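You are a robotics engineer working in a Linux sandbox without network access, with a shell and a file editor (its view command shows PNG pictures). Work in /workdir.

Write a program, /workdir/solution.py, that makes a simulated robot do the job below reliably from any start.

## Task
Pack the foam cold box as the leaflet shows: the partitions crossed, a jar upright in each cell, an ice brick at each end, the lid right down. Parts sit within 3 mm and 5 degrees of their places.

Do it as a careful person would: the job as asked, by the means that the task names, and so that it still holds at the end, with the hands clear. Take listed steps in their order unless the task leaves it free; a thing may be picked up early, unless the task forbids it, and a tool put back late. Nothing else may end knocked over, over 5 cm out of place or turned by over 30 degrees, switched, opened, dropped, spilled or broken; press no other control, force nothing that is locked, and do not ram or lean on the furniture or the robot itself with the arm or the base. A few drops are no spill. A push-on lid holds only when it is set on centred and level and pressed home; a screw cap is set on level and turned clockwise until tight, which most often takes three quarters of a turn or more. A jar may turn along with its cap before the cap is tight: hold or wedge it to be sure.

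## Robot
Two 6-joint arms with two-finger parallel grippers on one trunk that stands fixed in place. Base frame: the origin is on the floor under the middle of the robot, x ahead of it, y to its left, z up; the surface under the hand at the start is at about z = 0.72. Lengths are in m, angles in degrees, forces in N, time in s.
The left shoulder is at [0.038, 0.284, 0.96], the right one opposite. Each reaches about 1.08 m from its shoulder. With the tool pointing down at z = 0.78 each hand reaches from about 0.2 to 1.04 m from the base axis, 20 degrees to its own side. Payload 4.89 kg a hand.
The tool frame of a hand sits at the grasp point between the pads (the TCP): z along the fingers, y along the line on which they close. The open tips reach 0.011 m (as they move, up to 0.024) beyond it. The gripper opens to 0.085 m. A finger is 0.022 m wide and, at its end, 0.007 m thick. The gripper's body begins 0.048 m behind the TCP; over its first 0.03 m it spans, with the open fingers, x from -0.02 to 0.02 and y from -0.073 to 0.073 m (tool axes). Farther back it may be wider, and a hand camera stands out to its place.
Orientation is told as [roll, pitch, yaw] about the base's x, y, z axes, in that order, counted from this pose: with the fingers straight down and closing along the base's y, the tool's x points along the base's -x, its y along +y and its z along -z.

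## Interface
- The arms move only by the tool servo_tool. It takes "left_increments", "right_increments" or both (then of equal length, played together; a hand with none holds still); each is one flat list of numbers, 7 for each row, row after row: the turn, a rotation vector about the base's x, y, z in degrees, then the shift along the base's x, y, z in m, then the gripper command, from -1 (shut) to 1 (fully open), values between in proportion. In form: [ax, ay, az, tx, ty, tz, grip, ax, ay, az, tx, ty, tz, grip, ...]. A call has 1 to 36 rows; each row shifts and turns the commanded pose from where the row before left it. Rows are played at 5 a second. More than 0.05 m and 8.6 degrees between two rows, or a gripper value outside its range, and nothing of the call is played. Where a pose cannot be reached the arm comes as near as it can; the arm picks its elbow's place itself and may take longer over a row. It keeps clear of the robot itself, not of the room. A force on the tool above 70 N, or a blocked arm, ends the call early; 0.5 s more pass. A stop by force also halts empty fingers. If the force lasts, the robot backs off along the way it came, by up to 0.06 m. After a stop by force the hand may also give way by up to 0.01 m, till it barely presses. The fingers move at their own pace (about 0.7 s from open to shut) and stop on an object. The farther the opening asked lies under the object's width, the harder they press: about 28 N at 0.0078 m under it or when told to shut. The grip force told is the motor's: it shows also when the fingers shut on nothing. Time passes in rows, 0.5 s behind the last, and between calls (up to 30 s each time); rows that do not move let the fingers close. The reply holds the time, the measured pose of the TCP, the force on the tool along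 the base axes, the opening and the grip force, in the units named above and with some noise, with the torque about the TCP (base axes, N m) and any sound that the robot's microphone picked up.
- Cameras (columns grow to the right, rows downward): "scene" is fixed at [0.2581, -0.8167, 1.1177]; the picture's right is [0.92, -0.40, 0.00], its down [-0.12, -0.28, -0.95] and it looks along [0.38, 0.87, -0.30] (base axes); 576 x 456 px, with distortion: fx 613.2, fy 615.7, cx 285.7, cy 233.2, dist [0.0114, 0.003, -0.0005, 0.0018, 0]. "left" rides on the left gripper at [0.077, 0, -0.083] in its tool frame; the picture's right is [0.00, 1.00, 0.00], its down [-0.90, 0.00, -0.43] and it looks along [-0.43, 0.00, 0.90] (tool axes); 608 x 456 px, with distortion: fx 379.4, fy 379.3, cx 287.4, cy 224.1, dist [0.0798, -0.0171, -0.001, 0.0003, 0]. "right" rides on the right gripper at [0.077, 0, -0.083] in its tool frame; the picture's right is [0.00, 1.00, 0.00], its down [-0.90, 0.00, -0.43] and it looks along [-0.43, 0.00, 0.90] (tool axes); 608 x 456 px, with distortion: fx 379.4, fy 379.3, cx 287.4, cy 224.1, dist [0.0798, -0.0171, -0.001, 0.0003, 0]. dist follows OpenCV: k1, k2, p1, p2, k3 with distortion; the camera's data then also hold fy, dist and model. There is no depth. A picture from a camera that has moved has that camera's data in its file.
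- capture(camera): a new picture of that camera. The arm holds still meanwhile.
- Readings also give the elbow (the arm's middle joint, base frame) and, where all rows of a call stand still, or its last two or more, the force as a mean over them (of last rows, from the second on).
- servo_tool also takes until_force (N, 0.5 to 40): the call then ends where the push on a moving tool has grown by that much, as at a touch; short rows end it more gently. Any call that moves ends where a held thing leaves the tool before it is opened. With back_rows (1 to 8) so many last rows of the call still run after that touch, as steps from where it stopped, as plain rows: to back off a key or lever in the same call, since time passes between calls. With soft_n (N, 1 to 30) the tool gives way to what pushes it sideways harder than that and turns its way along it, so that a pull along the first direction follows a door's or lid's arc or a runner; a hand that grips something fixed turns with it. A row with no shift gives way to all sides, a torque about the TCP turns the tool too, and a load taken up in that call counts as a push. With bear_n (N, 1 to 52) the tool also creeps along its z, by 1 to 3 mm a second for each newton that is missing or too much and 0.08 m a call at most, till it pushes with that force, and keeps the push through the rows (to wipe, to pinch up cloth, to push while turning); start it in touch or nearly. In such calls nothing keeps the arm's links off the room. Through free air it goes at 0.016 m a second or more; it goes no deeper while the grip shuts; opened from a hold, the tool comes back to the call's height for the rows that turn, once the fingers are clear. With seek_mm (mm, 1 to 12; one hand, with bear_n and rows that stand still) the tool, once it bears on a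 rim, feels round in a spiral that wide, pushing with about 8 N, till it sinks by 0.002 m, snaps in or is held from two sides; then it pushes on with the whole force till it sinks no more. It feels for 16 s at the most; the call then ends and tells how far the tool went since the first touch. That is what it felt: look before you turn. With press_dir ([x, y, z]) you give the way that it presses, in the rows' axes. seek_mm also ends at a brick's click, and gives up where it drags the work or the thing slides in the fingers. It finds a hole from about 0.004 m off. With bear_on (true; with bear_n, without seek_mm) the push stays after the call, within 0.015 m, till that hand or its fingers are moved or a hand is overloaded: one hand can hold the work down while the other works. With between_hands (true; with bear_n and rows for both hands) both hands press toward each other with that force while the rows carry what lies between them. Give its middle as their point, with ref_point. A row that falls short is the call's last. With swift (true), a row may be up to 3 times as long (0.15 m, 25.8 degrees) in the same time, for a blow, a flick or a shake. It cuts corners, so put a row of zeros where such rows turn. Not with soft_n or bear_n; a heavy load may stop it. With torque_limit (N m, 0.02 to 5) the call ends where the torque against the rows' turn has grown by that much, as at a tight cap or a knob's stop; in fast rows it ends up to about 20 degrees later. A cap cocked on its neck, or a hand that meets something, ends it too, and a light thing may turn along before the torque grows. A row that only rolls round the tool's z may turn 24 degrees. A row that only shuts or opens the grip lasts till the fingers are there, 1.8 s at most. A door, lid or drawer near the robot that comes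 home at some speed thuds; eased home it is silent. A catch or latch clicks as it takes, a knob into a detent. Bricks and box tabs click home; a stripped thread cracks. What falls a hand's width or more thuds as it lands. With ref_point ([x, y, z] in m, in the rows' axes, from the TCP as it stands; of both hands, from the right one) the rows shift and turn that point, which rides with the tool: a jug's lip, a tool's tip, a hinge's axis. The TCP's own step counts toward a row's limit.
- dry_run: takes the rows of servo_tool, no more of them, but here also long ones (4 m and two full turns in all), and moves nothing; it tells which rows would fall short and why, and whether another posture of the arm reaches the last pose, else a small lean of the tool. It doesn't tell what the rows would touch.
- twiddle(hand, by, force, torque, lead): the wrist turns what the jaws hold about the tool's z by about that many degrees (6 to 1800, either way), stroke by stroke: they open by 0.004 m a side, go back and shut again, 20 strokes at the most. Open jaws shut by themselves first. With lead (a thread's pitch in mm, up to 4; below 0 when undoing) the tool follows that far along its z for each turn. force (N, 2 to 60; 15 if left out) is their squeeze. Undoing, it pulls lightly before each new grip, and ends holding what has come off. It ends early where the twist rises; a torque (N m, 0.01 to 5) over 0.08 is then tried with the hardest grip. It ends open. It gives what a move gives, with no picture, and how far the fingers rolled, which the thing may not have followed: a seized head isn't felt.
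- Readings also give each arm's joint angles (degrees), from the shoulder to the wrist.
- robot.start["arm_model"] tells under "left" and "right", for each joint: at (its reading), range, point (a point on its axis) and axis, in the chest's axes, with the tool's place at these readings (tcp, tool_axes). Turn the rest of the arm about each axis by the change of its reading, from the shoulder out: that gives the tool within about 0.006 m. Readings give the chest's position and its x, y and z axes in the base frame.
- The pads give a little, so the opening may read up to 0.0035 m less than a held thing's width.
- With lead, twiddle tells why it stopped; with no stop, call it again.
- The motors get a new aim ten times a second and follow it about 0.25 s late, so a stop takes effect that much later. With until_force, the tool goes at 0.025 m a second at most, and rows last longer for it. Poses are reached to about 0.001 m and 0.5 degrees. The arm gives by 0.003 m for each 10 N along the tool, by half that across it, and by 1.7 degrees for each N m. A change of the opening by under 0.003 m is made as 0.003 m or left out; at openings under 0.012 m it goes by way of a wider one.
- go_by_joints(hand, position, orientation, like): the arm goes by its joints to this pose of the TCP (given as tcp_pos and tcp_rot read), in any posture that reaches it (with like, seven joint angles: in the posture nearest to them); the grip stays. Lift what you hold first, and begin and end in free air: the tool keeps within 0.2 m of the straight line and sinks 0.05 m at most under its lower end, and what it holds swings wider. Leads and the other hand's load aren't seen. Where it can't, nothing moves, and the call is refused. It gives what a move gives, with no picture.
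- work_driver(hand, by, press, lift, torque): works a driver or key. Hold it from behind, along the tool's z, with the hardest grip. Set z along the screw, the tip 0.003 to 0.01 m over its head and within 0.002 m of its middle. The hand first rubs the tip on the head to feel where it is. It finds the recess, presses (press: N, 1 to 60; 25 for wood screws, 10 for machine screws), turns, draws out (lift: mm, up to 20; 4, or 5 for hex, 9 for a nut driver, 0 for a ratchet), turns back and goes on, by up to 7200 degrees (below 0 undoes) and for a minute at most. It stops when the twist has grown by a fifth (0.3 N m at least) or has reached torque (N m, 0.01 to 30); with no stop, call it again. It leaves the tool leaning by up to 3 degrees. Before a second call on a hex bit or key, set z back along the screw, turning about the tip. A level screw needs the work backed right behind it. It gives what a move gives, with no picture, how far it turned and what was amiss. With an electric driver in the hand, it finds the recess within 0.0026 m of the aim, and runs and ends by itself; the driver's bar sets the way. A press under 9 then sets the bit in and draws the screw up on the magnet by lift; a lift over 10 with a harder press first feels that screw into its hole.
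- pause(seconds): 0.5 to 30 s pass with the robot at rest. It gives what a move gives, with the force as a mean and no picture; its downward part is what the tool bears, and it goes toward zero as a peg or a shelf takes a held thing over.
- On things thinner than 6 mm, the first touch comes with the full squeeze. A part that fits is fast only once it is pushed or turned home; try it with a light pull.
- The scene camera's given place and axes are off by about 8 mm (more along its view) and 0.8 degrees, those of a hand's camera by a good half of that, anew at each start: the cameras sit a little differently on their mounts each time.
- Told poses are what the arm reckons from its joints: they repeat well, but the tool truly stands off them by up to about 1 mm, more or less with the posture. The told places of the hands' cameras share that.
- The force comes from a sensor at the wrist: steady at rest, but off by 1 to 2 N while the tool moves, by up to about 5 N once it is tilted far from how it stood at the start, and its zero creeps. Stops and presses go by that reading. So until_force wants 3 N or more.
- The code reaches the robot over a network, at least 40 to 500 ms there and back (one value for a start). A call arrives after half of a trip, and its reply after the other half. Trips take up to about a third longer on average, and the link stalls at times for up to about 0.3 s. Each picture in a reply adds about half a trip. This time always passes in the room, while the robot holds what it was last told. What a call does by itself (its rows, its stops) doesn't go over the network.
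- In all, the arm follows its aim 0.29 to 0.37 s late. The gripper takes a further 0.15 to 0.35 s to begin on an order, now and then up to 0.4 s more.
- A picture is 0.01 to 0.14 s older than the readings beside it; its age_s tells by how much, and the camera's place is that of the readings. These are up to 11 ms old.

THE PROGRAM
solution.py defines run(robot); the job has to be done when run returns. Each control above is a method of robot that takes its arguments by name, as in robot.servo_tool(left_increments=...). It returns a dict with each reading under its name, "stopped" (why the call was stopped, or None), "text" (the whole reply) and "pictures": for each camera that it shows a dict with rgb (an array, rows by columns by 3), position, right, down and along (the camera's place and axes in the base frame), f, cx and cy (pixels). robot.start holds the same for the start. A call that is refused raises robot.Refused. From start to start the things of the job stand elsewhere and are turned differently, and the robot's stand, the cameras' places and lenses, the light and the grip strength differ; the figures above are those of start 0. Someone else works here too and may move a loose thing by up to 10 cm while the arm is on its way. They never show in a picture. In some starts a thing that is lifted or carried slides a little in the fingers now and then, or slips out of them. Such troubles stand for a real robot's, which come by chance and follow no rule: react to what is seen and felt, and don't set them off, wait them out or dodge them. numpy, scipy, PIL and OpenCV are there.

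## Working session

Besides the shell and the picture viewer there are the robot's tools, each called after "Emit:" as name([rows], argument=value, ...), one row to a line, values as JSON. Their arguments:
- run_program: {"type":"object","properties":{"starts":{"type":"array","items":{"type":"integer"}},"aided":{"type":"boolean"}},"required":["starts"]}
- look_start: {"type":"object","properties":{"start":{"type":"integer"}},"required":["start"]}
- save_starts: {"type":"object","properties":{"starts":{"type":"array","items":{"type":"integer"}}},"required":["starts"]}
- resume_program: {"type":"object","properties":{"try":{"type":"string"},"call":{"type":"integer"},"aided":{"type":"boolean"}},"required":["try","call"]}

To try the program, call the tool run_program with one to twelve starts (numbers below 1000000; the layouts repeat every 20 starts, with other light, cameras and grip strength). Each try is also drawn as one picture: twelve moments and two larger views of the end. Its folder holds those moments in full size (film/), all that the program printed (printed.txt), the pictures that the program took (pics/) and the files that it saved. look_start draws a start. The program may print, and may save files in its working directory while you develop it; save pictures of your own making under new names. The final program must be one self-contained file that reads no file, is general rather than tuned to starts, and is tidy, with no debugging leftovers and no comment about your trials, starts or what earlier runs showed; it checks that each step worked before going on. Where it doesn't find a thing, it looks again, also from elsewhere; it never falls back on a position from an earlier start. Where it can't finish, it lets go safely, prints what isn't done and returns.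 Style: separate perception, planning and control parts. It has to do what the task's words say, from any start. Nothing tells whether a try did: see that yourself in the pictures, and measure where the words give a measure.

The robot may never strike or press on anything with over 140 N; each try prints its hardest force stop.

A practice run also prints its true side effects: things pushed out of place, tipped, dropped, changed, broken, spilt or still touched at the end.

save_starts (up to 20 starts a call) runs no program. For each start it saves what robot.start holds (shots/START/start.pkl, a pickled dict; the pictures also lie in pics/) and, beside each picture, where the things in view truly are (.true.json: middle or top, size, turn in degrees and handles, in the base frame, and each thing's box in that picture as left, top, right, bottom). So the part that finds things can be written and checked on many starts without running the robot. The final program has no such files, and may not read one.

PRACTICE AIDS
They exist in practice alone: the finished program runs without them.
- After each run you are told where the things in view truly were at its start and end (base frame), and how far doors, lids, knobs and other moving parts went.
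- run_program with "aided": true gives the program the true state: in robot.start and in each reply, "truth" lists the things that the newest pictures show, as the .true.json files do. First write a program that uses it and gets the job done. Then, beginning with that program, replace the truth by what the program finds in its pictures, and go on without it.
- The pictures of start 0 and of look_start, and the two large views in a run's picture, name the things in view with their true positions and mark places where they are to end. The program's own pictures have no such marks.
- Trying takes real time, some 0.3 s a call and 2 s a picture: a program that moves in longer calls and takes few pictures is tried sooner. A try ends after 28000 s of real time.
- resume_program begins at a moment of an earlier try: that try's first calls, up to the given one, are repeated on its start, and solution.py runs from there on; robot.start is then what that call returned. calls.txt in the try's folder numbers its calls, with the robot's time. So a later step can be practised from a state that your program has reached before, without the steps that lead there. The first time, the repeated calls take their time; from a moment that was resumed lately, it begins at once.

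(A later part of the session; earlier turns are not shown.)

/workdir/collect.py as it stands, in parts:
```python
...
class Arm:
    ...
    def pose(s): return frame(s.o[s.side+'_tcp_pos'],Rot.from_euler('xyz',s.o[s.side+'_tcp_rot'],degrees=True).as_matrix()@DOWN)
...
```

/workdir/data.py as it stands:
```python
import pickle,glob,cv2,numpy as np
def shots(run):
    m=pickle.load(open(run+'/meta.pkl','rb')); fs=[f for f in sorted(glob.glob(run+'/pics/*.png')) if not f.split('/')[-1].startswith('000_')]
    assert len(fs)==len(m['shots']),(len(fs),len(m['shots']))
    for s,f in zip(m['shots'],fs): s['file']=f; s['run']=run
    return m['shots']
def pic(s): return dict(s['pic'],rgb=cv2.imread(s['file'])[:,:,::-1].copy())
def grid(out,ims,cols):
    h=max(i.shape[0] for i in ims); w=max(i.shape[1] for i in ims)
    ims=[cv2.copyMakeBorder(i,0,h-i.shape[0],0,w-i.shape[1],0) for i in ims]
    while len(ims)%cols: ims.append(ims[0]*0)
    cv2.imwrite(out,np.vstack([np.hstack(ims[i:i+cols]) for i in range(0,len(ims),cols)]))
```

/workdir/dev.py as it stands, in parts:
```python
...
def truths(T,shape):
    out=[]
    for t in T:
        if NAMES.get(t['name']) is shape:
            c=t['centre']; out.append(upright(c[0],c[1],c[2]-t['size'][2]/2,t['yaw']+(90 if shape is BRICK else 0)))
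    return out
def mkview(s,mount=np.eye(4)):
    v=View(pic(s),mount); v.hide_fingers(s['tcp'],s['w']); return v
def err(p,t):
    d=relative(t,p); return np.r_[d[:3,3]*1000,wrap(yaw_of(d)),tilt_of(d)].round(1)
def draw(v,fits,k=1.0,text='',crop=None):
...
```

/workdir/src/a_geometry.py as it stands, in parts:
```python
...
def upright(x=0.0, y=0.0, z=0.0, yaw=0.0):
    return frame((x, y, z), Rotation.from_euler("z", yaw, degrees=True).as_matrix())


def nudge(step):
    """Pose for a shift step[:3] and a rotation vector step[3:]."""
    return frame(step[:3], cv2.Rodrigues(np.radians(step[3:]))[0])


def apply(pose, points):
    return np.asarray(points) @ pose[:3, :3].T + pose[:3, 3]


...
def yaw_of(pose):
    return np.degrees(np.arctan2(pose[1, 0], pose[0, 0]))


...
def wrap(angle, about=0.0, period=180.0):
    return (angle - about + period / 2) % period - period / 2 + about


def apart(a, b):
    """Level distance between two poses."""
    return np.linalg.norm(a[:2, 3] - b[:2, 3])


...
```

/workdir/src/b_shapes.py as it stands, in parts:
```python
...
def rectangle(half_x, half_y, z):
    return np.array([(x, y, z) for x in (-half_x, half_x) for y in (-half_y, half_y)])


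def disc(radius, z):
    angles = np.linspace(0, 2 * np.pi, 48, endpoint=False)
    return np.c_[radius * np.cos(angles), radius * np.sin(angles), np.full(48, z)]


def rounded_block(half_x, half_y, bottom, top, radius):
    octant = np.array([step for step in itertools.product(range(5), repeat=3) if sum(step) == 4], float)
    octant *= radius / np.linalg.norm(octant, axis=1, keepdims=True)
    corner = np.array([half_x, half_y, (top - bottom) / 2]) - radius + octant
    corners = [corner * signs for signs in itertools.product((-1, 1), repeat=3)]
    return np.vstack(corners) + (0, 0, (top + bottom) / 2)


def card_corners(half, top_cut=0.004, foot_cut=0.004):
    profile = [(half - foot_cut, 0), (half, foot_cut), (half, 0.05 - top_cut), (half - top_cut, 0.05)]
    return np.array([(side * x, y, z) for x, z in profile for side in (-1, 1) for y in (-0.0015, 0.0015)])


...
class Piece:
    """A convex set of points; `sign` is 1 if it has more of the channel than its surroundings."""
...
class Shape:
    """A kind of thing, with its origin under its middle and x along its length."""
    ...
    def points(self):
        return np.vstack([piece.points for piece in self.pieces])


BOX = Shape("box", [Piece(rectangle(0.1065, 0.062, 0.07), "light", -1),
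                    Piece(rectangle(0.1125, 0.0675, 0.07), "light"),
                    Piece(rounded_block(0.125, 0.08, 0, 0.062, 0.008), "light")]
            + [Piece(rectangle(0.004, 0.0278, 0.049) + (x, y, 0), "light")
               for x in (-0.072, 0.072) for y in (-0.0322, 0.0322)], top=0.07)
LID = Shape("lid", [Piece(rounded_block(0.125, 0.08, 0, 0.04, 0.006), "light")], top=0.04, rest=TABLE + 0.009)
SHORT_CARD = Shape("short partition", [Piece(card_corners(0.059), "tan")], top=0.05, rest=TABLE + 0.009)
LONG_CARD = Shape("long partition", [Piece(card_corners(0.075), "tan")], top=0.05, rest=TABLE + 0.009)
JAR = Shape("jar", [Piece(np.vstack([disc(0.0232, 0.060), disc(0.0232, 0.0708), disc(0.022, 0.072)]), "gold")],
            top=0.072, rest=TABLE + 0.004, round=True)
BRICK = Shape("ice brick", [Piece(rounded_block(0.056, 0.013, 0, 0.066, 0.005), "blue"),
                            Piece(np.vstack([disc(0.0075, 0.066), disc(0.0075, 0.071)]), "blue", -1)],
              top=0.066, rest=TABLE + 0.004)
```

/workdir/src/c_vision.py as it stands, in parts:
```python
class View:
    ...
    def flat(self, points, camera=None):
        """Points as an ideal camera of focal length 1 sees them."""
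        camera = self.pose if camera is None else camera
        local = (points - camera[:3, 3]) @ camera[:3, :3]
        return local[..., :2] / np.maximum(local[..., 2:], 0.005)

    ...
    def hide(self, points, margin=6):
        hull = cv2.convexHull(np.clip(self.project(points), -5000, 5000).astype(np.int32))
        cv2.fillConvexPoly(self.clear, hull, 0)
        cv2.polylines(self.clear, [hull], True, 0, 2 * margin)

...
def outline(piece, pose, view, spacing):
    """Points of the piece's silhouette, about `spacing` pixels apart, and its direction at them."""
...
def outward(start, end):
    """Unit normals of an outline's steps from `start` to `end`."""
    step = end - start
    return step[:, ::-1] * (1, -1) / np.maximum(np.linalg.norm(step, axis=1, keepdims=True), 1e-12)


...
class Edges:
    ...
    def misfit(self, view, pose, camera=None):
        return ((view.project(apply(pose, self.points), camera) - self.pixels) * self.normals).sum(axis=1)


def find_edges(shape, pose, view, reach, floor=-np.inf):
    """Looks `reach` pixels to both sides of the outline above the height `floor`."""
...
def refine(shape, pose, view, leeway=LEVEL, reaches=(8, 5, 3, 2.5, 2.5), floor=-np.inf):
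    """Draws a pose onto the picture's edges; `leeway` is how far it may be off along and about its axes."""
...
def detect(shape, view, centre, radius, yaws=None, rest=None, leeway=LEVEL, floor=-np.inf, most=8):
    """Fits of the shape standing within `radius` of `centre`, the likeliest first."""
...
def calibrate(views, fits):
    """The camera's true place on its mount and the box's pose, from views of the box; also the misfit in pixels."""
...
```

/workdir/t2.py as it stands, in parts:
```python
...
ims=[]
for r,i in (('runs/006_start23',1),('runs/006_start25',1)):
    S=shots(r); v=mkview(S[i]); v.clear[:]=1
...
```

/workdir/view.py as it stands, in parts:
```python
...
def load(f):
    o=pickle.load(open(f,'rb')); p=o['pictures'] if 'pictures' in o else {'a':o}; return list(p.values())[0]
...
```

View /workdir/tmp/a.png

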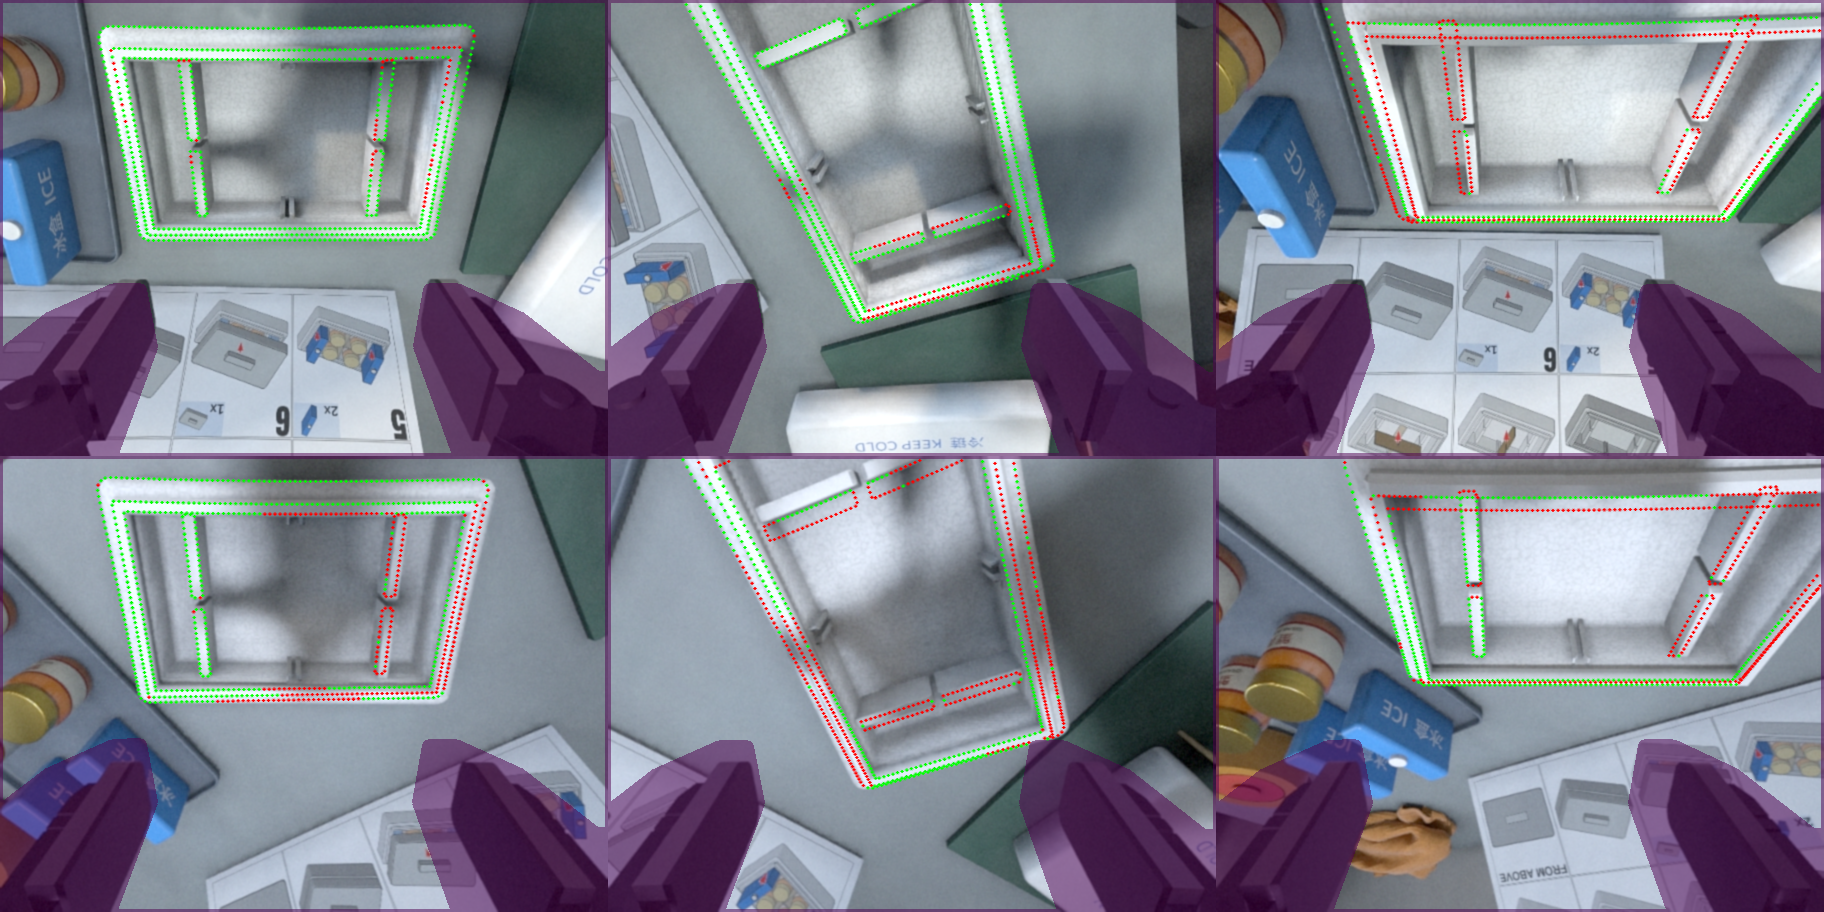

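```bash
cd /workdir && cat >> dev.py <<'E'
def calib_run(S,side,verbose=False):
    vs=[];fs=[];m=np.eye(4); ss=[]
    for s in S:
        if s['side']==side and s['name'].startswith('cal'):
            v=mkview(s,m); t=truths(s['truth'],BOX)[0]
            c=[f for dz in ((-.012,-.008,-.004,0,.004,.008,.012) if not vs else (-.003,0,.003)) for f in detect(BOX,v,t[:3,3],0.03,yaws=yaw_of(t)+np.arange(-3,4,1.5),rest=TABLE+dz,leeway=FREE,most=1)]
            f=max(c,key=lambda f:f.support)
            if verbose: print(s['name'],err(f.pose,t),round(f.visible,2),sorted([round(g.support,2) for g in c])[::-1])
            vs.append(v); fs.append(f); ss.append(s)
            m,b,rms=calibrate(vs,fs)
    if verbose: print(side,(m[:3,3]*1000).round(1),Rotation.from_matrix(m[:3,:3]).as_rotvec(degrees=True).round(2),err(b,t),round(rms,2))
    return m,b,vs,fs,ss
E
cat > t1.py <<'E'
from dev import *
out={}
for r in ('runs/006_start23','runs/006_start25'):
    S=shots(r)
    for side in ('left','right'):
        out[r,side]=calib_run(S,side,True)
# residuals per piece and side
import collections
acc=collections.defaultdict(list)
for (r,side),(m,b,vs,fs,ss) in out.items():
    for v,f in zip(vs,fs):
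        for k,p in enumerate(BOX.pieces):
            e=find_edges(Shape('',[p],0),f.pose,v,2.5); 
            if not len(e.found): continue
            mis=-e.misfit(v,f.pose); d=np.linalg.norm(apply(f.pose,e.points)-v.pose[:3,3],axis=1)/380*1000
            eye=apply(np.linalg.inv(f.pose),v.pose[:3,3]); c=p.points.mean(0); h=np.abs(p.points-c).max(0)
            q=e.points-c; ax=np.argmax(np.abs(q[:,:2])-h[:2],axis=1)
            for i in range(len(mis)):
                facing=np.sign(q[i,ax[i]])*(eye-e.points[i])[ax[i]]>0
                acc[min(k,3),'uv'[ax[i]],'facing' if facing else 'away'].append(mis[i]*d[i] if e.found[i] else np.nan)
for k in sorted(acc):
    a=np.array(acc[k]); print(k,len(a),'found %.2f'%np.mean(~np.isnan(a)),'med %.2f'%np.nanmedian(a),'iqr %.2f'%np.subtract(*np.nanpercentile(a,[75,25])))
E
python3 t1.py
```

```text
cal0 [ 0.3 -3.1 -5.5 -0.   0.5] 1.0 [np.float64(0.93), np.float64(0.93), np.float64(0.93), np.float64(0.81), np.float64(0.6), np.float64(0.58), np.float64(0.49)]
cal1 [ 2.6 -1.7 -0.5  0.   0.5] 0.7 [np.float64(0.86), np.float64(0.86), np.float64(0.85)]
cal2 [ 1.2 -1.1  0.  -0.3  0.4] 0.81 [np.float64(0.74), np.float64(0.74), np.float64(0.74)]
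cal3 [ 0.8  0.1 -0.3 -0.3  0.4] 0.7 [np.float64(0.88), np.float64(0.88), np.float64(0.87)]
cal4 [ 1.  -0.6 -0.1 -0.5  0.4] 0.53 [np.float64(0.75), np.float64(0.61), np.float64(0.6)]
left [-0.7  5.2 -3.6] [0.09 0.05 0.02] [ 0.8 -0.1  0.  -0.1  0. ] 0.48
cal0 [-1.  -4.1 -8.2 -0.   1.4] 1.0 [np.float64(0.87), np.float64(0.87), np.float64(0.87), np.float64(0.58), np.float64(0.54), np.float64(0.51), np.float64(0.51)]
cal1 [ 0.9 -3.6 -0.3 -0.   0.2] 0.69 [np.float64(0.83), np.float64(0.83), np.float64(0.83)]
cal2 [ 0.3 -0.8 -0.1 -0.3  0.4] 0.81 [np.float64(0.76), np.float64(0.75), np.float64(0.74)]
cal3 [ 0.3 -1.1 -0.4 -0.2  0.9] 0.69 [np.float64(0.88), np.float64(0.88), np.float64(0.88)]
cal4 [ 0.  -0.6  0.1  0.2  0. ] 0.52 [np.float64(0.8), np.float64(0.8), np.float64(0.8)]
right [-4.6  3.4 -6.7] [-0.51  0.61 -0.04] [-0.  -0.4  0.   0.3  0. ] 0.4
cal0 [-5.6 -4.8  9.2 -0.1  0.5] 1.0 [np.float64(0.94), np.float64(0.94), np.float64(0.94), np.float64(0.68), np.float64(0.53), np.float64(0.53), np.float64(0.51)]
cal1 [-1.  -6.3 -0.4 -0.2  0.9] 0.69 [np.float64(0.85), np.float64(0.84), np.float64(0.84)]
cal2 [-0.3 -1.3  0.2 -0.3  0.4] 0.76 [np.float64(0.77), np.float64(0.77), np.float64(0.71)]
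cal3 [-0.  -0.2 -0.3 -0.2  0.4] 0.68 [np.float64(0.88), np.float64(0.88), np.float64(0.88)]
cal4 [ 0.2 -0.5  0.3 -0.5  0.5] 0.52 [np.float64(0.79), np.float64(0.79), np.float64(0.64)]
left [-4. -1. 10.] [-0.12 -0.24 -0.05] [-0.2 -0.5  0.  -0.2  0. ] 0.64
cal0 [ 3.7  1.8 -4.3 -0.2  0.7] 1.0 [np.float64(0.87), np.float64(0.87), np.float64(0.87), np.float64(0.87), np.float64(0.87), np.float64(0.59), np.float64(0.55)]
cal1 [-2.7  3.5 -0.6 -0.2  0.4] 0.71 [np.float64(0.88), np.float64(0.88), np.float64(0.88)]
cal2 [-0.3 -1.2  0.3 -0.2  0.5] 0.83 [np.float64(0.76), np.float64(0.76), np.float64(0.71)]
cal3 [ 0.  -0.5 -0.  -0.2  0.7] 0.72 [np.float64(0.9), np.float64(0.9), np.float64(0.9)]
cal4 [-0.  -0.3  0.1 -0.1  0.4] 0.6 [np.float64(0.75), np.float64(0.75), np.float64(0.58)]
right [ 1.7 -1.2 -4.8] [-0.13  0.35  0.22] [-0.4 -0.3  0.  -0.2  0. ] 0.46
(0, 'u', 'away') 1025 found 0.80 med 0.08 iqr 0.31
(0, 'v', 'away') 1844 found 0.92 med -0.12 iqr 0.29
(0, 'v', 'facing') 595 found 0.71 med 0.01 iqr 0.40
(1, 'u', 'away') 1086 found 0.89 med -0.01 iqr 0.88
(1, 'v', 'away') 1822 found 0.91 med -0.24 iqr 0.39
(1, 'v', 'facing') 621 found 0.67 med -0.17 iqr 0.24
(2, 'u', 'away') 1159 found 0.93 med 0.04 iqr 0.52
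(2, 'v', 'away') 2130 found 0.95 med 0.37 iqr 0.50
(2, 'v', 'facing') 2 found 1.00 med -0.57 iqr 0.38
(3, 'u', 'away') 1223 found 0.92 med 0.09 iqr 0.35
(3, 'u', 'facing') 1301 found 0.91 med -0.03 iqr 0.28
(3, 'v', 'away') 227 found 0.88 med 0.20 iqr 0.70
(3, 'v', 'facing') 143 found 0.61 med -0.28 iqr 0.60
```

```bash
cd /workdir && cat > t3.py <<'E'
from dev import *
import sys,os,pickle
RUNS=['runs/006_start23','runs/006_start25']
def mounts():
    M={}
    for r in RUNS:
        S=shots(r)
        for side in ('left','right'): M[r,side]=calib_run(S,side)[0]
    return M
def fitdims(make,d0,cases,leeway,names,iters=3,floor=-np.inf):
    d=np.array(d0,float)
    for it in range(iters):
        sh=make(d); obs=[]
        for v,p in cases:
            f=refine(sh,p,v,leeway,(5,3,2.5,2.5),floor)
            if f.support<0.55: continue
            per=[]
            for k,pc in enumerate(sh.pieces):
                e=find_edges(Shape('',[pc],0),f.pose,v,2.5,floor)
                if e.found.sum()<3: continue
                P=apply(f.pose,e.points[e.found]); off=-e.misfit(v,f.pose)[e.found]
                # normal in flat coords from outline
                pts,al=outline(pc,f.pose,v,5); idx=[np.argmin(np.linalg.norm(pts-q,axis=1)) for q in e.points[e.found]]
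                n=outward(v.flat(P),v.flat(apply(f.pose,pts[idx]+1e-4*al[idx])))
                per.append((k,n,(v.flat(P)*n).sum(1)*380+off))
            obs.append((v,f.pose,per))
        def res(d,o,st):
            v,p,per=o; sh=d; pp=p@upright(z=sh.top)@nudge(st*leeway)@upright(z=-sh.top)
            return np.concatenate([(v.flat(apply(pp,sh.pieces[k].points))@n.T).max(0)*380-m for k,n,m in per])
        A=np.zeros((len(d),len(d))); g=np.zeros(len(d)); allr=[]
        shs=[make(d+1e-4*a) for a in np.eye(len(d))]
        for o in obs:
            r=res(sh,o,np.zeros(6)); w=0.3/(1+(r/0.8)**2); allr.append(r)
            Jd=np.array([res(s,o,np.zeros(6))-r for s in shs]).T/0.1; Jp=np.array([res(sh,o,0.005*a)-r for a in np.eye(6)]).T/0.005
            Hpp=(Jp.T*w)@Jp+np.eye(6); Hdp=(Jd.T*w)@Jp
            A+=(Jd.T*w)@Jd-Hdp@np.linalg.solve(Hpp,Hdp.T); g+=(Jd.T*w)@r-Hdp@np.linalg.solve(Hpp,(Jp.T*w)@r)
        d=d-np.linalg.solve(A+np.eye(len(d))*1.0,g)/1000
        print(len(obs),'rms %.2f'%np.sqrt(np.mean(np.concatenate(allr)**2)),dict(zip(names,(d*1000).round(2).tolist())))
    return d
def cases(M,shape,names,near=0.05):
    out=[]
    for r in RUNS:
        for s in shots(r):
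            if s['name'] in names:
                v=mkview(s,M[r,s['side']])
                for t in truths(s['truth'],shape):
                    if apart(t,s['tcp'])<near: out.append((v,t))
    return out
if __name__=='__main__':
    M=mounts(); pickle.dump(M,open('tmp/M.pkl','wb'))
    mk=lambda d:Shape('box',[Piece(rectangle(d[0],d[1],.07),'light',-1),Piece(rectangle(d[2],d[3],.07),'light'),Piece(rounded_block(d[4],d[5],0,d[6],d[7]),'light')]+[Piece(rectangle(d[8],.0278,d[9])+(x,y,0),'light') for x in (-.072,.072) for y in (-.0322,.0322)],.07)
    fitdims(mk,[.1065,.062,.1125,.0675,.125,.08,.062,.008,.004,.049],cases(M,BOX,['cal0','cal1','cal2','cal3','cal4','card_done'],1),np.array([.003,.003,.001,.3,.3,1]),'ix iy ox oy X Y top r wall wz'.split())
    LV=np.array([.003,.003,.0005,.1,.1,2])
    mk=lambda d:Shape('lid',[Piece(rounded_block(d[0],d[1],d[4],d[2],d[3]),'light')],.04)
    fitdims(mk,[.125,.08,.04,.006,0],cases(M,LID,['lid_across','lid_along','sweep_lid','sweep'],.15),LV,'X Y top r bot'.split())
    mk=lambda d:Shape('jar',[Piece(np.vstack([disc(d[0],d[1]),disc(d[0],d[2]-.0012),disc(d[0]-.0012,d[2])]),'gold')],.072,round=True)
    fitdims(mk,[.0232,.06,.072],cases(M,JAR,['jar_top','jar_low','jars_done','packed'],.1),np.array([.001,.001,.0005,.1,.1,.01]),'r bot top'.split())
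    mk=lambda d:Shape('brick',[Piece(rounded_block(d[0],d[1],0,d[2],d[3]),'blue'),Piece(np.vstack([disc(d[4],d[2]),disc(d[4],d[5])]),'blue',-1)],.066)
    fitdims(mk,[.056,.013,.066,.005,.0075,.071],cases(M,BRICK,['brick_top','brick_low'],.1),LV,'X Y top r plug ptop'.split())
    for sh,h in ((SHORT_CARD,.059),(LONG_CARD,.075)):
        mk=lambda d:Shape('card',[Piece(card_corners(d[0],d[1],d[2])*(1,d[3]/.0015,1),'tan')],.05)
        fitdims(mk,[h,.004,.004,.0015],cases(M,sh,['card_side','card_top','card_low'],.1),LV,'X topcut footcut t'.split())
E
python3 t3.py
```

```text
24 rms 0.75 {'ix': 106.64, 'iy': 61.83, 'ox': 112.49, 'oy': 67.21, 'X': 125.19, 'Y': 80.28, 'top': 62.04, 'r': 8.48, 'wall': 3.99, 'wz': 49.34}
24 rms 0.66 {'ix': 106.74, 'iy': 61.79, 'ox': 112.51, 'oy': 67.11, 'X': 125.33, 'Y': 80.4, 'top': 62.14, 'r': 8.79, 'wall': 4.01, 'wz': 49.44}
24 rms 0.63 {'ix': 106.8, 'iy': 61.78, 'ox': 112.52, 'oy': 67.09, 'X': 125.42, 'Y': 80.47, 'top': 62.24, 'r': 8.98, 'wall': 4.01, 'wz': 49.49}
8 rms 0.96 {'X': 125.65, 'Y': 80.19, 'top': 39.67, 'r': 7.0, 'bot': 0.17}
8 rms 0.83 {'X': 126.18, 'Y': 80.46, 'top': 39.41, 'r': 7.79, 'bot': 0.37}
8 rms 0.79 {'X': 126.61, 'Y': 80.78, 'top': 39.26, 'r': 8.53, 'bot': 0.59}
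53 rms 1.05 {'r': 23.08, 'bot': 58.85, 'top': 72.2}
53 rms 0.91 {'r': 22.95, 'bot': 58.08, 'top': 72.46}
53 rms 0.81 {'r': 22.89, 'bot': 57.75, 'top': 72.55}
12 rms 0.89 {'X': 55.91, 'Y': 13.15, 'top': 66.11, 'r': 5.16, 'plug': 7.93, 'ptop': 70.68}
12 rms 0.78 {'X': 55.88, 'Y': 13.19, 'top': 66.13, 'r': 5.14, 'plug': 8.05, 'ptop': 70.59}
12 rms 0.77 {'X': 55.87, 'Y': 13.21, 'top': 66.15, 'r': 5.15, 'plug': 8.11, 'ptop': 70.54}
5 rms 1.11 {'X': 59.22, 'topcut': 3.93, 'footcut': 3.83, 't': 1.62}
6 rms 1.04 {'X': 59.27, 'topcut': 3.9, 'footcut': 3.71, 't': 1.73}
6 rms 0.93 {'X': 59.24, 'topcut': 3.83, 'footcut': 3.72, 't': 1.85}
11 rms 0.98 {'X': 75.28, 'topcut': 3.81, 'footcut': 3.71, 't': 1.67}
12 rms 0.87 {'X': 75.35, 'topcut': 3.67, 'footcut': 3.63, 't': 1.77}
12 rms 0.83 {'X': 75.37, 'topcut': 3.57, 'footcut': 3.75, 't': 1.85}
```

```bash
cd /workdir && python3 - <<'E'
s=open('src/b_shapes.py').read()
s=s.replace('rectangle(0.1065, 0.062, 0.07)','rectangle(0.1067, 0.0618, 0.07)').replace('0.1125, 0.0675','0.1125, 0.0671').replace('rounded_block(0.125, 0.08, 0, 0.062, 0.008)','rounded_block(0.1254, 0.0804, 0, 0.062, 0.009)').replace('0.0278, 0.049)','0.0278, 0.0495)')
s=s.replace('[disc(0.0232, 0.060), disc(0.0232, 0.0708), disc(0.022, 0.072)]','[disc(0.023, 0.0575), disc(0.023, 0.071), disc(0.0218, 0.0722)]')
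s=s.replace('disc(0.0075, 0.066), disc(0.0075, 0.071)','disc(0.008, 0.066), disc(0.008, 0.0706)').replace('0.056, 0.013, 0, 0.066','0.056, 0.0132, 0, 0.066')
s=s.replace('(-0.0015, 0.0015)','(-0.0018, 0.0018)').replace('rounded_block(0.125, 0.08, 0, 0.04, 0.006)','rounded_block(0.1255, 0.0805, 0, 0.04, 0.008)')
open('src/b_shapes.py','w').write(s)
E
cat > t4.py <<'E'
from t3 import *
M=mounts(); pickle.dump(M,open('tmp/M.pkl','wb'))
ims=[]
def go(shape,names,near,k,crop,pick):
    for i,(v,t) in enumerate(cases(M,shape,names,near)):
        f=refine(shape,t,v); print(shape.name,names,err(f.pose,t),round(f.visible,2),round(f.support,2))
        if i in pick: ims.append(draw(v,[f],k,crop=crop))
go(LID,['lid_across'],.1,1,None,(0,1)); go(LID,['lid_along'],.1,1,None,(1,))
go(SHORT_CARD,['card_side'],.1,2,(140,50,444,278),(2,))
go(LONG_CARD,['card_top'],.02,1,None,(1,))
go(JAR,['jar_top'],.02,3,(190,90,392,242),(5,))
go(BRICK,['brick_top'],.02,1.6,(100,20,480,305),(0,3))
go(JAR,['jars_done'],.1,2,(140,50,444,278),(0,))
grid('tmp/a.png',ims,3)
E
python3 t4.py
```

```text
lid ['lid_across'] [ 1.  -0.1  0.  -0.2  0. ] 1.0 0.65
lid ['lid_across'] [ 1.1 -0.5  0.   0.3  0. ] 1.0 0.61
lid ['lid_along'] [-2.6  0.9  0.  -0.2  0. ] 0.71 0.77
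lid ['lid_along'] [-3.3 -1.7  0.   0.3  0. ] 0.7 0.63
short partition ['card_side'] [ 0.2 -0.   0.  -0.2  0. ] 1.0 0.83
short partition ['card_side'] [-1.4 -0.4 -0.  -0.3  0. ] 1.0 0.86
long partition ['card_top'] [ 0.2  0.1  0.  -0.3  0. ] 1.0 0.8
long partition ['card_top'] [ 0.7 -0.2  0.  -0.6  0. ] 1.0 0.97
jar ['jar_top'] [-0.6  0.  -0.   0.   0. ] 1.0 0.96
jar ['jar_top'] [-0.2 -0.2  0.  -0.   0. ] 1.0 0.91
jar ['jar_top'] [ 0.1  0.1 -0.  -0.   0. ] 1.0 0.95
jar ['jar_top'] [-0.7 -0.4 -0.   0.   0. ] 1.0 0.93
jar ['jar_top'] [-0.2 -0.6 -0.   0.   0. ] 1.0 0.95
jar ['jar_top'] [ 0.  -0.2 -0.  -0.   0. ] 1.0 0.98
jar ['jar_top'] [ 0.3  0.4 -0.  -0.   0. ] 1.0 0.93
jar ['jar_top'] [ 0.3  0.5 -0.  -0.   0. ] 1.0 0.91
ice brick ['brick_top'] [ 0.3 -0.5  0.   0.3  0. ] 1.0 0.9
ice brick ['brick_top'] [-0.  -0.   0.   0.2  0. ] 1.0 0.96
ice brick ['brick_top'] [ 0.4 -0.6 -0.  -0.2  0. ] 1.0 0.87
ice brick ['brick_top'] [ 0.5 -0.4  0.  -0.1  0. ] 1.0 0.95
jar ['jars_done'] [ 0.6 -0.3 -0.   0.   0. ] 1.0 0.91
jar ['jars_done'] [-1.  -0.2  0.  -0.   0. ] 1.0 0.93
jar ['jars_done'] [-0.1 -0.8 -0.  -0.   0. ] 1.0 0.81
jar ['jars_done'] [ 0.1  0.3 -0.   0.   0. ] 1.0 0.83
jar ['jars_done'] [0.1 0.  0.  0.  0. ] 1.0 0.85
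jar ['jars_done'] [-0.1 -0.3 -0.   0.   0. ] 1.0 0.85
jar ['jars_done'] [-1.6 -0.5  0.  -0.   0. ] 1.0 0.83
```

View /workdir/tmp/a.png

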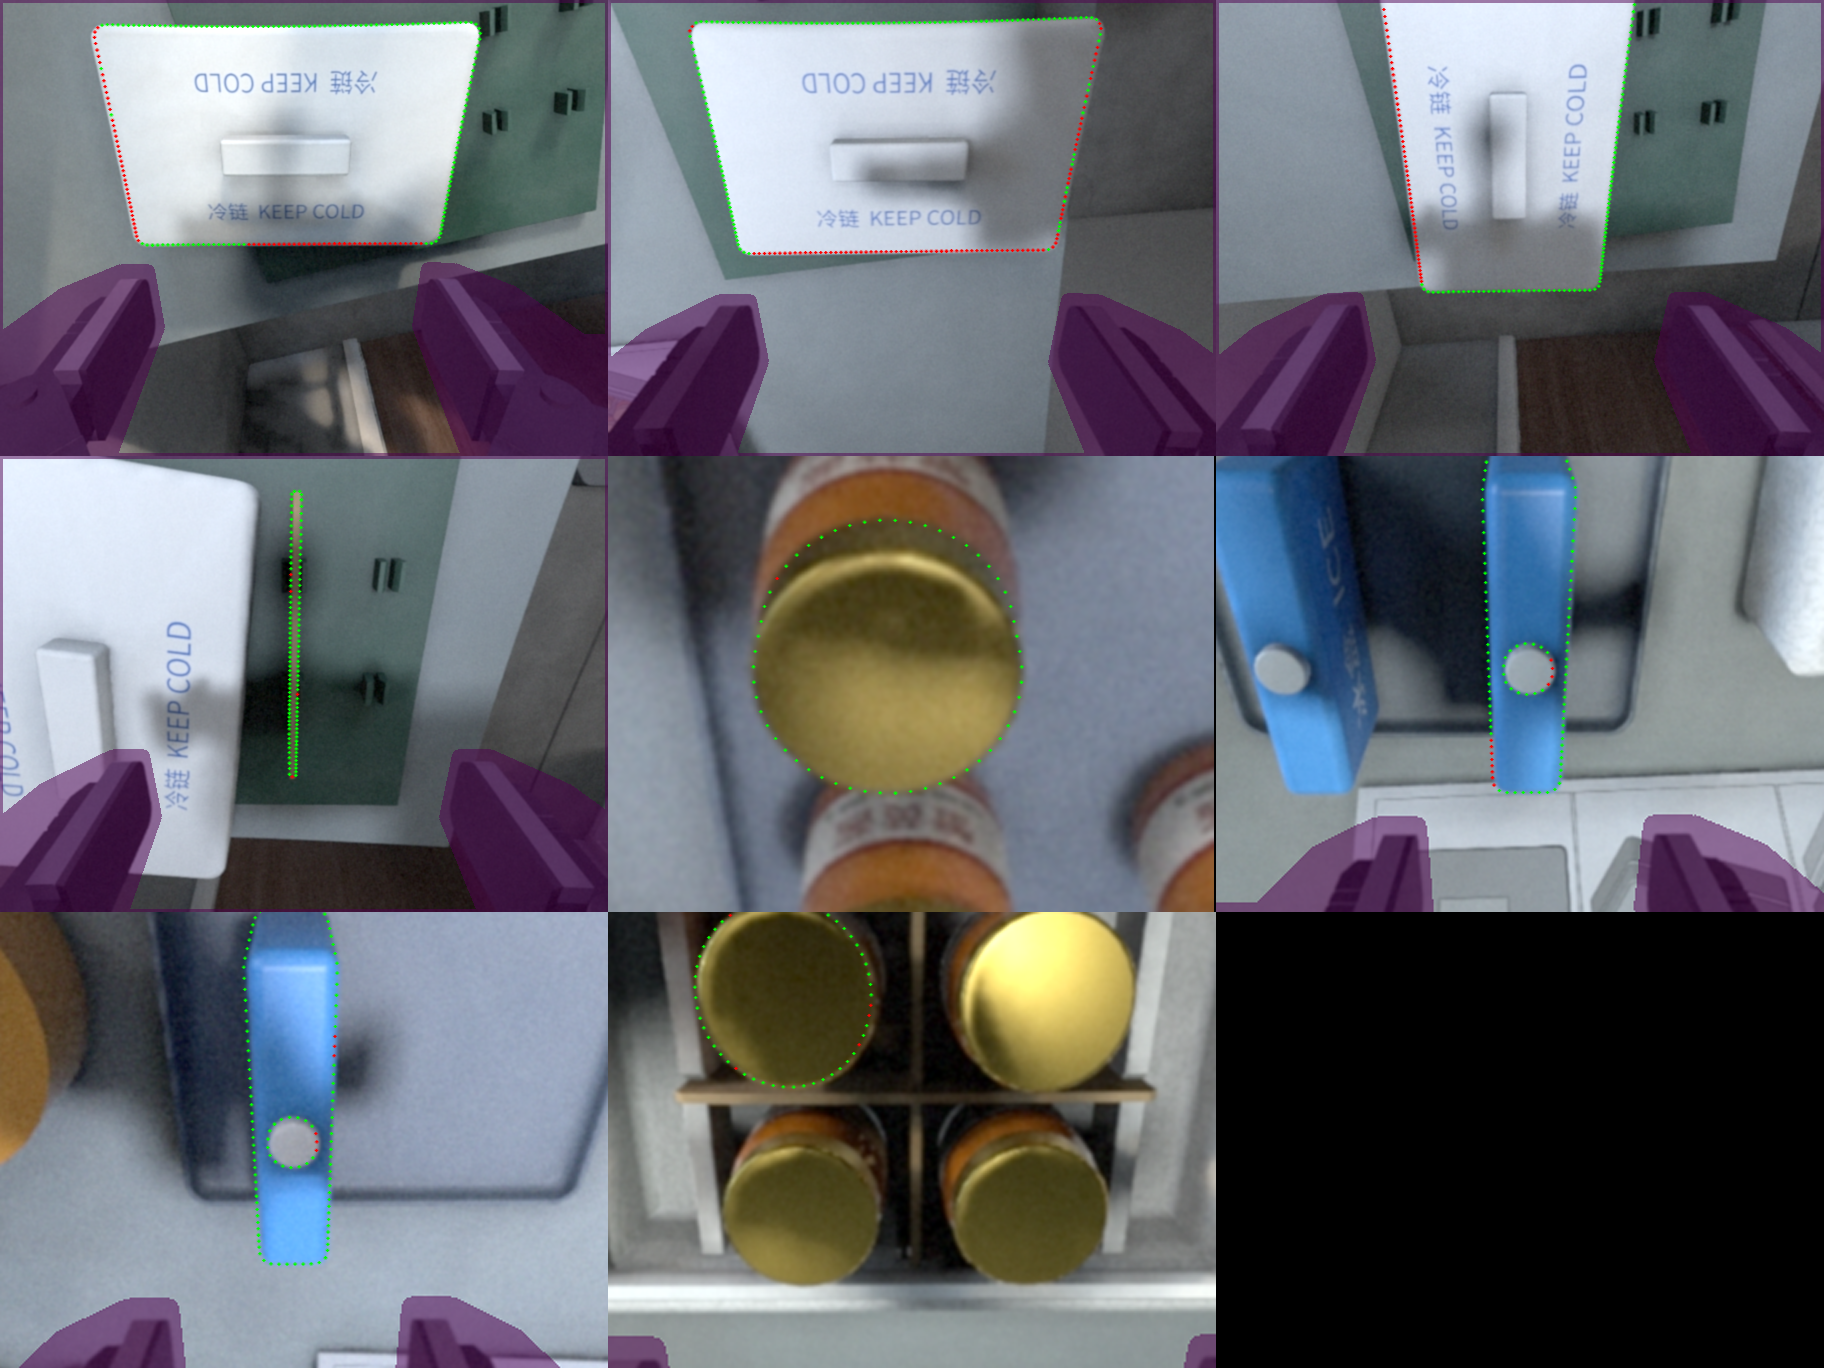

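```bash
cd /workdir && cat > t5.py <<'E'
from t3 import *
M=pickle.load(open('tmp/M.pkl','rb'))
LV=np.array([.003,.003,.0002,.1,.1,2])
C=cases(M,LID,['lid_across','lid_along','sweep_lid','sweep'],.15)
mk=lambda d:Shape('lid',[Piece(rounded_block(.1253,.0803,0,d[0],d[1]),'light'),Piece(rounded_block(d[2],d[3],.054,.06,.003),'light')],.04)
fitdims(mk,[.044,.006,.044,.0125],C,LV,'top r kx ky'.split(),5)
mk=lambda d:Shape('lid',[Piece(rounded_block(d[4],d[5],0,d[0],d[1]),'light'),Piece(rounded_block(d[2],d[3],.054,.06,.003),'light')],.04)
d=fitdims(mk,[.044,.006,.044,.0125,.125,.08],C,LV,'top r kx ky X Y'.split(),5)
sh=mk(d); ims=[]
for v,t in C:
    f=refine(sh,t,v); print(err(f.pose,t),round(f.visible,2),round(f.support,2)); ims.append(draw(v,[f],1))
grid('tmp/a.png',ims[:3]+ims[-3:],3)
E
python3 t5.py
```

```text
8 rms 0.83 {'top': 43.74, 'r': 6.54, 'kx': 44.21, 'ky': 12.41}
8 rms 0.72 {'top': 43.55, 'r': 6.95, 'kx': 44.3, 'ky': 12.37}
8 rms 0.63 {'top': 43.66, 'r': 7.52, 'kx': 44.31, 'ky': 12.34}
8 rms 0.59 {'top': 44.16, 'r': 8.49, 'kx': 44.32, 'ky': 12.32}
8 rms 0.55 {'top': 44.77, 'r': 9.36, 'kx': 44.3, 'ky': 12.31}
8 rms 0.70 {'top': 43.91, 'r': 6.14, 'kx': 44.19, 'ky': 12.24, 'X': 124.62, 'Y': 79.69}
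8 rms 0.59 {'top': 44.05, 'r': 6.44, 'kx': 44.24, 'ky': 12.09, 'X': 124.36, 'Y': 79.41}
8 rms 0.70 {'top': 44.41, 'r': 7.1, 'kx': 44.28, 'ky': 12.04, 'X': 124.32, 'Y': 79.39}
8 rms 0.72 {'top': 44.86, 'r': 7.77, 'kx': 44.29, 'ky': 12.05, 'X': 124.36, 'Y': 79.46}
8 rms 0.69 {'top': 45.31, 'r': 8.39, 'kx': 44.29, 'ky': 12.07, 'X': 124.42, 'Y': 79.55}
[-0.4  0.9  0.  -0.3  0. ] 1.0 0.99
[-0.3  1.4  0.  -0.2  0. ] 1.0 1.0
[-0.3  0.7  0.1 -0.2  0. ] 1.0 1.0
[-0.1  0.5  0.  -0.2  0. ] 0.77 0.88
[0.7 0.2 0.  0.6 0. ] 1.0 0.98
[ 0.3 -0.   0.   0.8  0. ] 1.0 0.91
[-0.1 -1.2  0.1  0.3  0. ] 1.0 0.97
[-0.6 -0.6  0.1  0.3  0. ] 0.76 0.97
```

View /workdir/tmp/a.png

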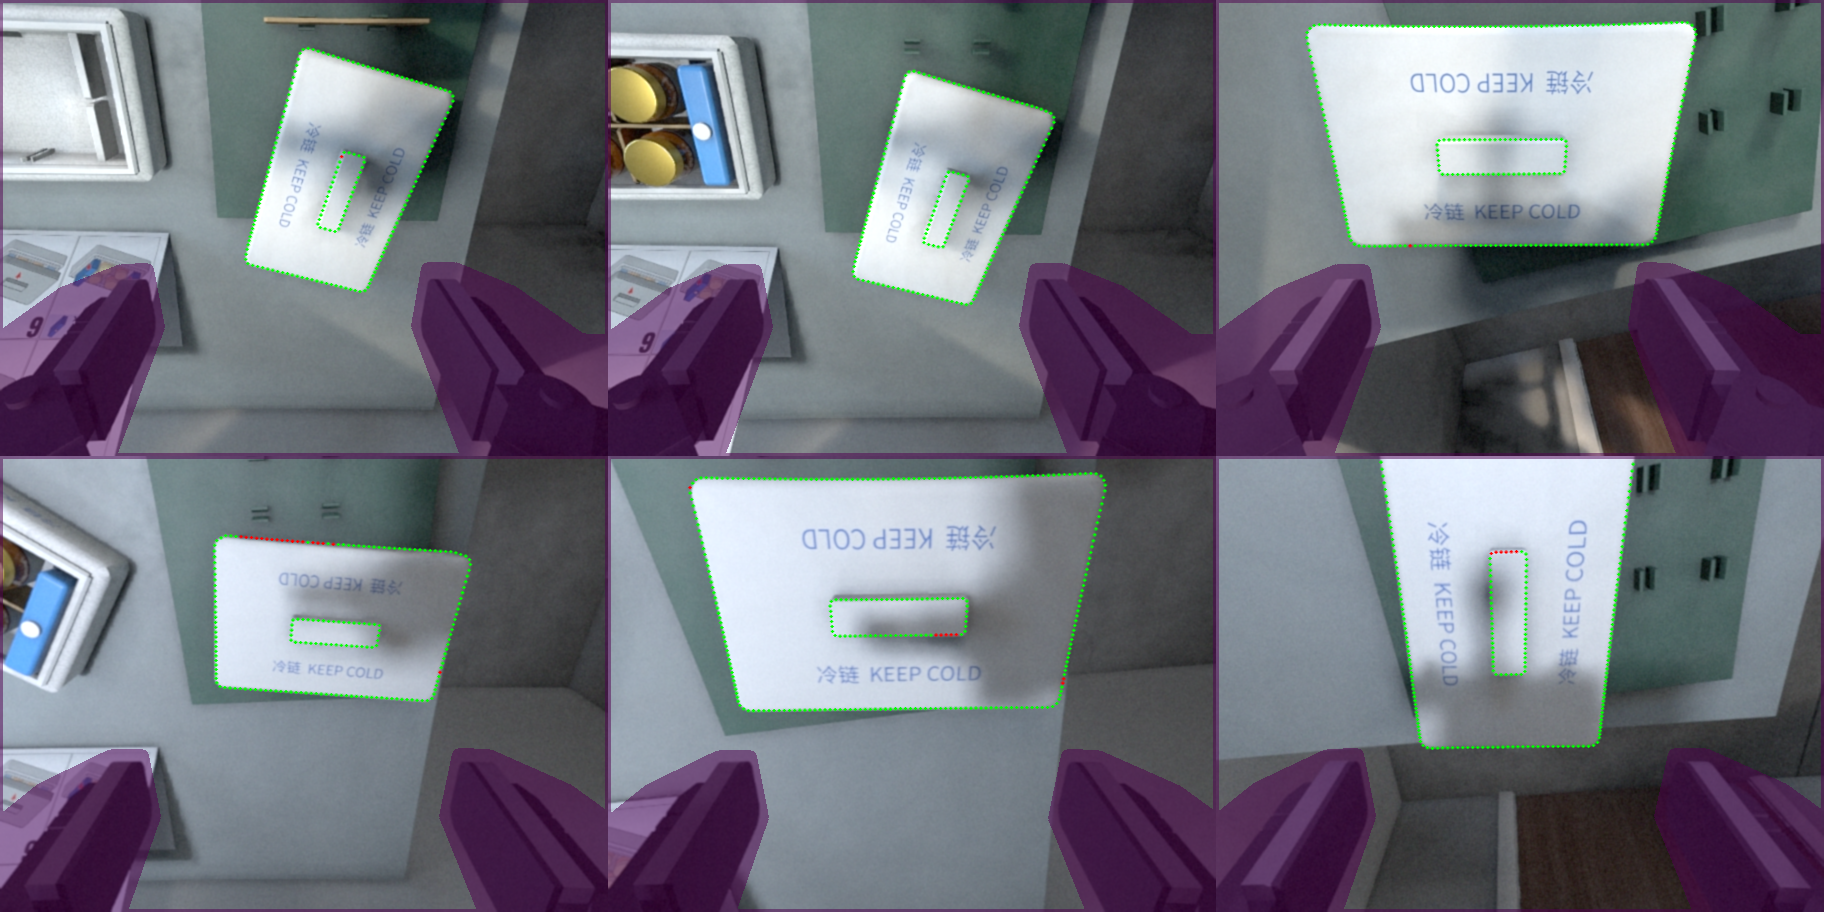

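```bash
cd /workdir && python3 - <<'E'
s=open('src/b_shapes.py').read()
a=s.index('LID = Shape'); b=s.index('SHORT_CARD = Shape')
s=s[:a]+'''LID = Shape("lid", [Piece(rounded_block(0.1251, 0.0801, 0, 0.045, 0.009), "light"),
                    Piece(rounded_block(0.0443, 0.0123, 0.054, 0.06, 0.003), "light")], top=0.045, rest=TABLE + 0.009)
'''+s[b:]
open('src/b_shapes.py','w').write(s)
E
cat > t6.py <<'E'
from t3 import *
M=pickle.load(open('tmp/M.pkl','rb'))
def gaze(v,z=.78):
    d=v.pose[:3,:3]@np.array([0,-.1,1]); return v.pose[:3,3]+d*(z-v.pose[2,3])/d[2]
def report(tag,v,T,shapes,leeway=LEVEL):
    out=[tag]
    for sh in shapes:
        t0=time.time(); fs=detect(sh,v,gaze(v),0.28,leeway=leeway); ts=truths(T,sh)
        good=[f for f in fs if any(apart(f.pose,t)<.02 and (sh.round or abs(wrap(yaw_of(f.pose)-yaw_of(t)))<6) for t in ts)]
        bad=[f for f in fs if not any(apart(f.pose,t)<.04 for t in ts)]
        out.append('%s %s|%s %.0fs'%(sh.name[:5],' '.join('%d/%d'%(f.support*100,f.visible*100) for f in good[:4]),' '.join('%d/%d'%(f.support*100,f.visible*100) for f in bad[:2]),time.time()-t0))
    print('; '.join(out))
if __name__=='__main__':
  for r in RUNS:
    for s in shots(r):
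        if s['name'].startswith('sweep'): report(r[-2:]+s['side'][0],mkview(s,M[r,s['side']]),s['truth'],[BOX,LID,SHORT_CARD,LONG_CARD,JAR,BRICK])
E
python3 t6.py
```

```text
23l; box 85/100 57/100 45/100|48/100 46/100 8s; lid |76/100 61/100 3s; short |38/100 38/85 0s; long  |41/78 33/100 1s; jar 100/100 96/100 90/100 85/100|31/100 30/100 0s; ice b 100/90 100/86|30/100 22/100 1s
23l; box 83/48 60/51|39/69 31/100 8s; lid 85/100 69/100|48/93 46/100 3s; short 100/100 77/100|91/100 86/100 0s; long  98/100 76/100|77/100 75/100 1s; jar |45/100 45/47 0s; ice b |28/100 23/100 1s
23l; box 96/48|77/37 51/58 7s; lid 99/100|54/91 45/100 3s; short |98/100 96/100 0s; long  100/100 84/100|58/100 51/100 1s; jar |44/100 38/100 0s; ice b |70/39 37/100 1s
23r; box 80/41|47/65 26/100 8s; lid |62/63 44/100 3s; short 61/100|55/100 48/100 0s; long  77/85 52/89|57/100 50/100 1s; jar 100/100 100/100 100/100 100/100|38/100 34/100 0s; ice b 100/100 81/100|29/100 28/100 1s
23r; box 86/38|34/79 25/94 8s; lid |53/76 48/89 2s; short |64/100 58/52 0s; long  |47/100 44/100 1s; jar 100/100 100/100|31/100 30/100 0s; ice b 100/100 79/100|37/100 29/100 1s
23l; box 79/49 63/52|73/40 52/61 8s; lid 100/100 67/100 61/100|50/100 46/100 3s; short |56/100 48/100 0s; long  |48/100 45/100 1s; jar 77/100 66/79 38/100|44/100 33/100 0s; ice b 64/100|48/100 36/93 1s
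25l; box 82/100 55/100|40/100 40/100 8s; lid |61/100 45/100 3s; short |93/56 60/70 0s; long  96/46|41/100 37/100 1s; jar 94/100 93/100 100/41|56/66 33/100 0s; ice b 98/100 95/100|33/100 1s
25l; box 91/40|32/100 20/100 8s; lid 85/100|52/100 46/100 3s; short 89/100|93/100 91/100 0s; long  98/100|67/100 63/100 1s; jar |30/100 26/100 0s; ice b |35/100 29/100 1s
25l; box |26/100 8s; lid 96/100|39/100 44/74 3s; short |98/100 85/100 0s; long  100/100|67/100 50/100 1s; jar |30/100 21/100 0s; ice b |57/52 32/100 1s
25r; box 85/74|52/88 46/71 8s; lid |63/72 62/73 3s; short 45/100|54/100 50/100 0s; long  65/100|47/100 43/100 1s; jar 100/100 100/100 100/100 100/100|33/100 32/100 0s; ice b 94/100 93/100|36/100 35/100 1s
25r; box 80/44| 8s; lid |73/77 71/43 3s; short 55/71 44/88|62/55 41/100 0s; long  48/77|38/100 35/100 1s; jar 67/100 66/100|34/100 34/95 0s; ice b 100/100 98/100 51/100|47/100 40/100 1s
25l; box |26/100 24/100 8s; lid 89/100|43/78 36/100 3s; short |46/100 46/100 0s; long  |51/100 50/100 1s; jar |25/100 25/100 0s; ice b 60/100|19/77 15/100 1s
```

```bash
cd /workdir && cat > t7.py <<'E'
from t3 import *
M=pickle.load(open('tmp/M.pkl','rb'))
ims=[]
for r in RUNS:
    for s in shots(r):
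        n=s['name']
        if n.split('_')[-1] in ('over','in','done','packed','packed2') and not n.startswith('lid'):
            v=mkview(s,M[r,s['side']]); t=truths(s['truth'],BOX)[0]; held=None; line=''
            if n.endswith(('over','in')):
                for sh in (JAR,BRICK,SHORT_CARD,LONG_CARD):
                    for p in truths(s['truth'],sh):
                        if np.linalg.norm(apply(p,[0,0,sh.top])-s['tcp'][:3,3])<.028 and (held is None or sh is LONG_CARD) and n[:3]==('car' if 'part' in sh.name else 'jar' if sh is JAR else 'bri'): held=(sh,p)
            if held:
                sh,p=held
                f=refine(sh,p,v,(.002,.001,.005,.5,2,1),(8,5,3,2.5,2.5),floor=p[2,3]+(.03 if n.endswith('in') else -1))
                line=' held %s %.2f %.2f'%(err(f.pose,p),f.visible,f.support); hf=f
                v.hide(apply(p,sh.points if sh is not JAR else np.vstack([disc(.025,0),disc(.025,.072)])))
            for sh in (JAR,BRICK):
                for p in truths(s['truth'],sh):
                    if apart(p,t)<.1: P=apply(p,sh.points); P[:,2]=np.maximum(P[:,2],.79); v.hide(P,2)
            fs=detect(BOX,v,t[:3,3],.02,yaws=yaw_of(t)+np.arange(-3,4,1.5),most=3); f=fs[0]
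            print(r[-2:],n,err(f.pose,t),'%.2f'%f.visible,['%.2f'%g.support for g in fs],line)
            if r[-1]=='5' and n in('card_over','jar_over','brick_over','brick_in','card_in') and held and len(ims)<99: ims.append(draw(v,[f,hf],1,n))
grid('tmp/a.png',[ims[i] for i in (0,1,2,3,4,6,7,8,9)],3)
E
python3 t7.py
```

```text
23 card_over [ 0.8  0.3  0.1 -0.2  0. ] 0.75 ['0.85', '0.50', '0.50']  held [-0.5 -0.1 -4.  -0.   0.4] 0.35 0.82Traceback (most recent call last):
  File "/workdir/t7.py", line 21, in <module>
    fs=detect(BOX,v,t[:3,3],.02,yaws=yaw_of(t)+np.arange(-3,4,1.5),most=3); f=fs[0]
                                                                              ~~^^^
IndexError: list index out of range
```

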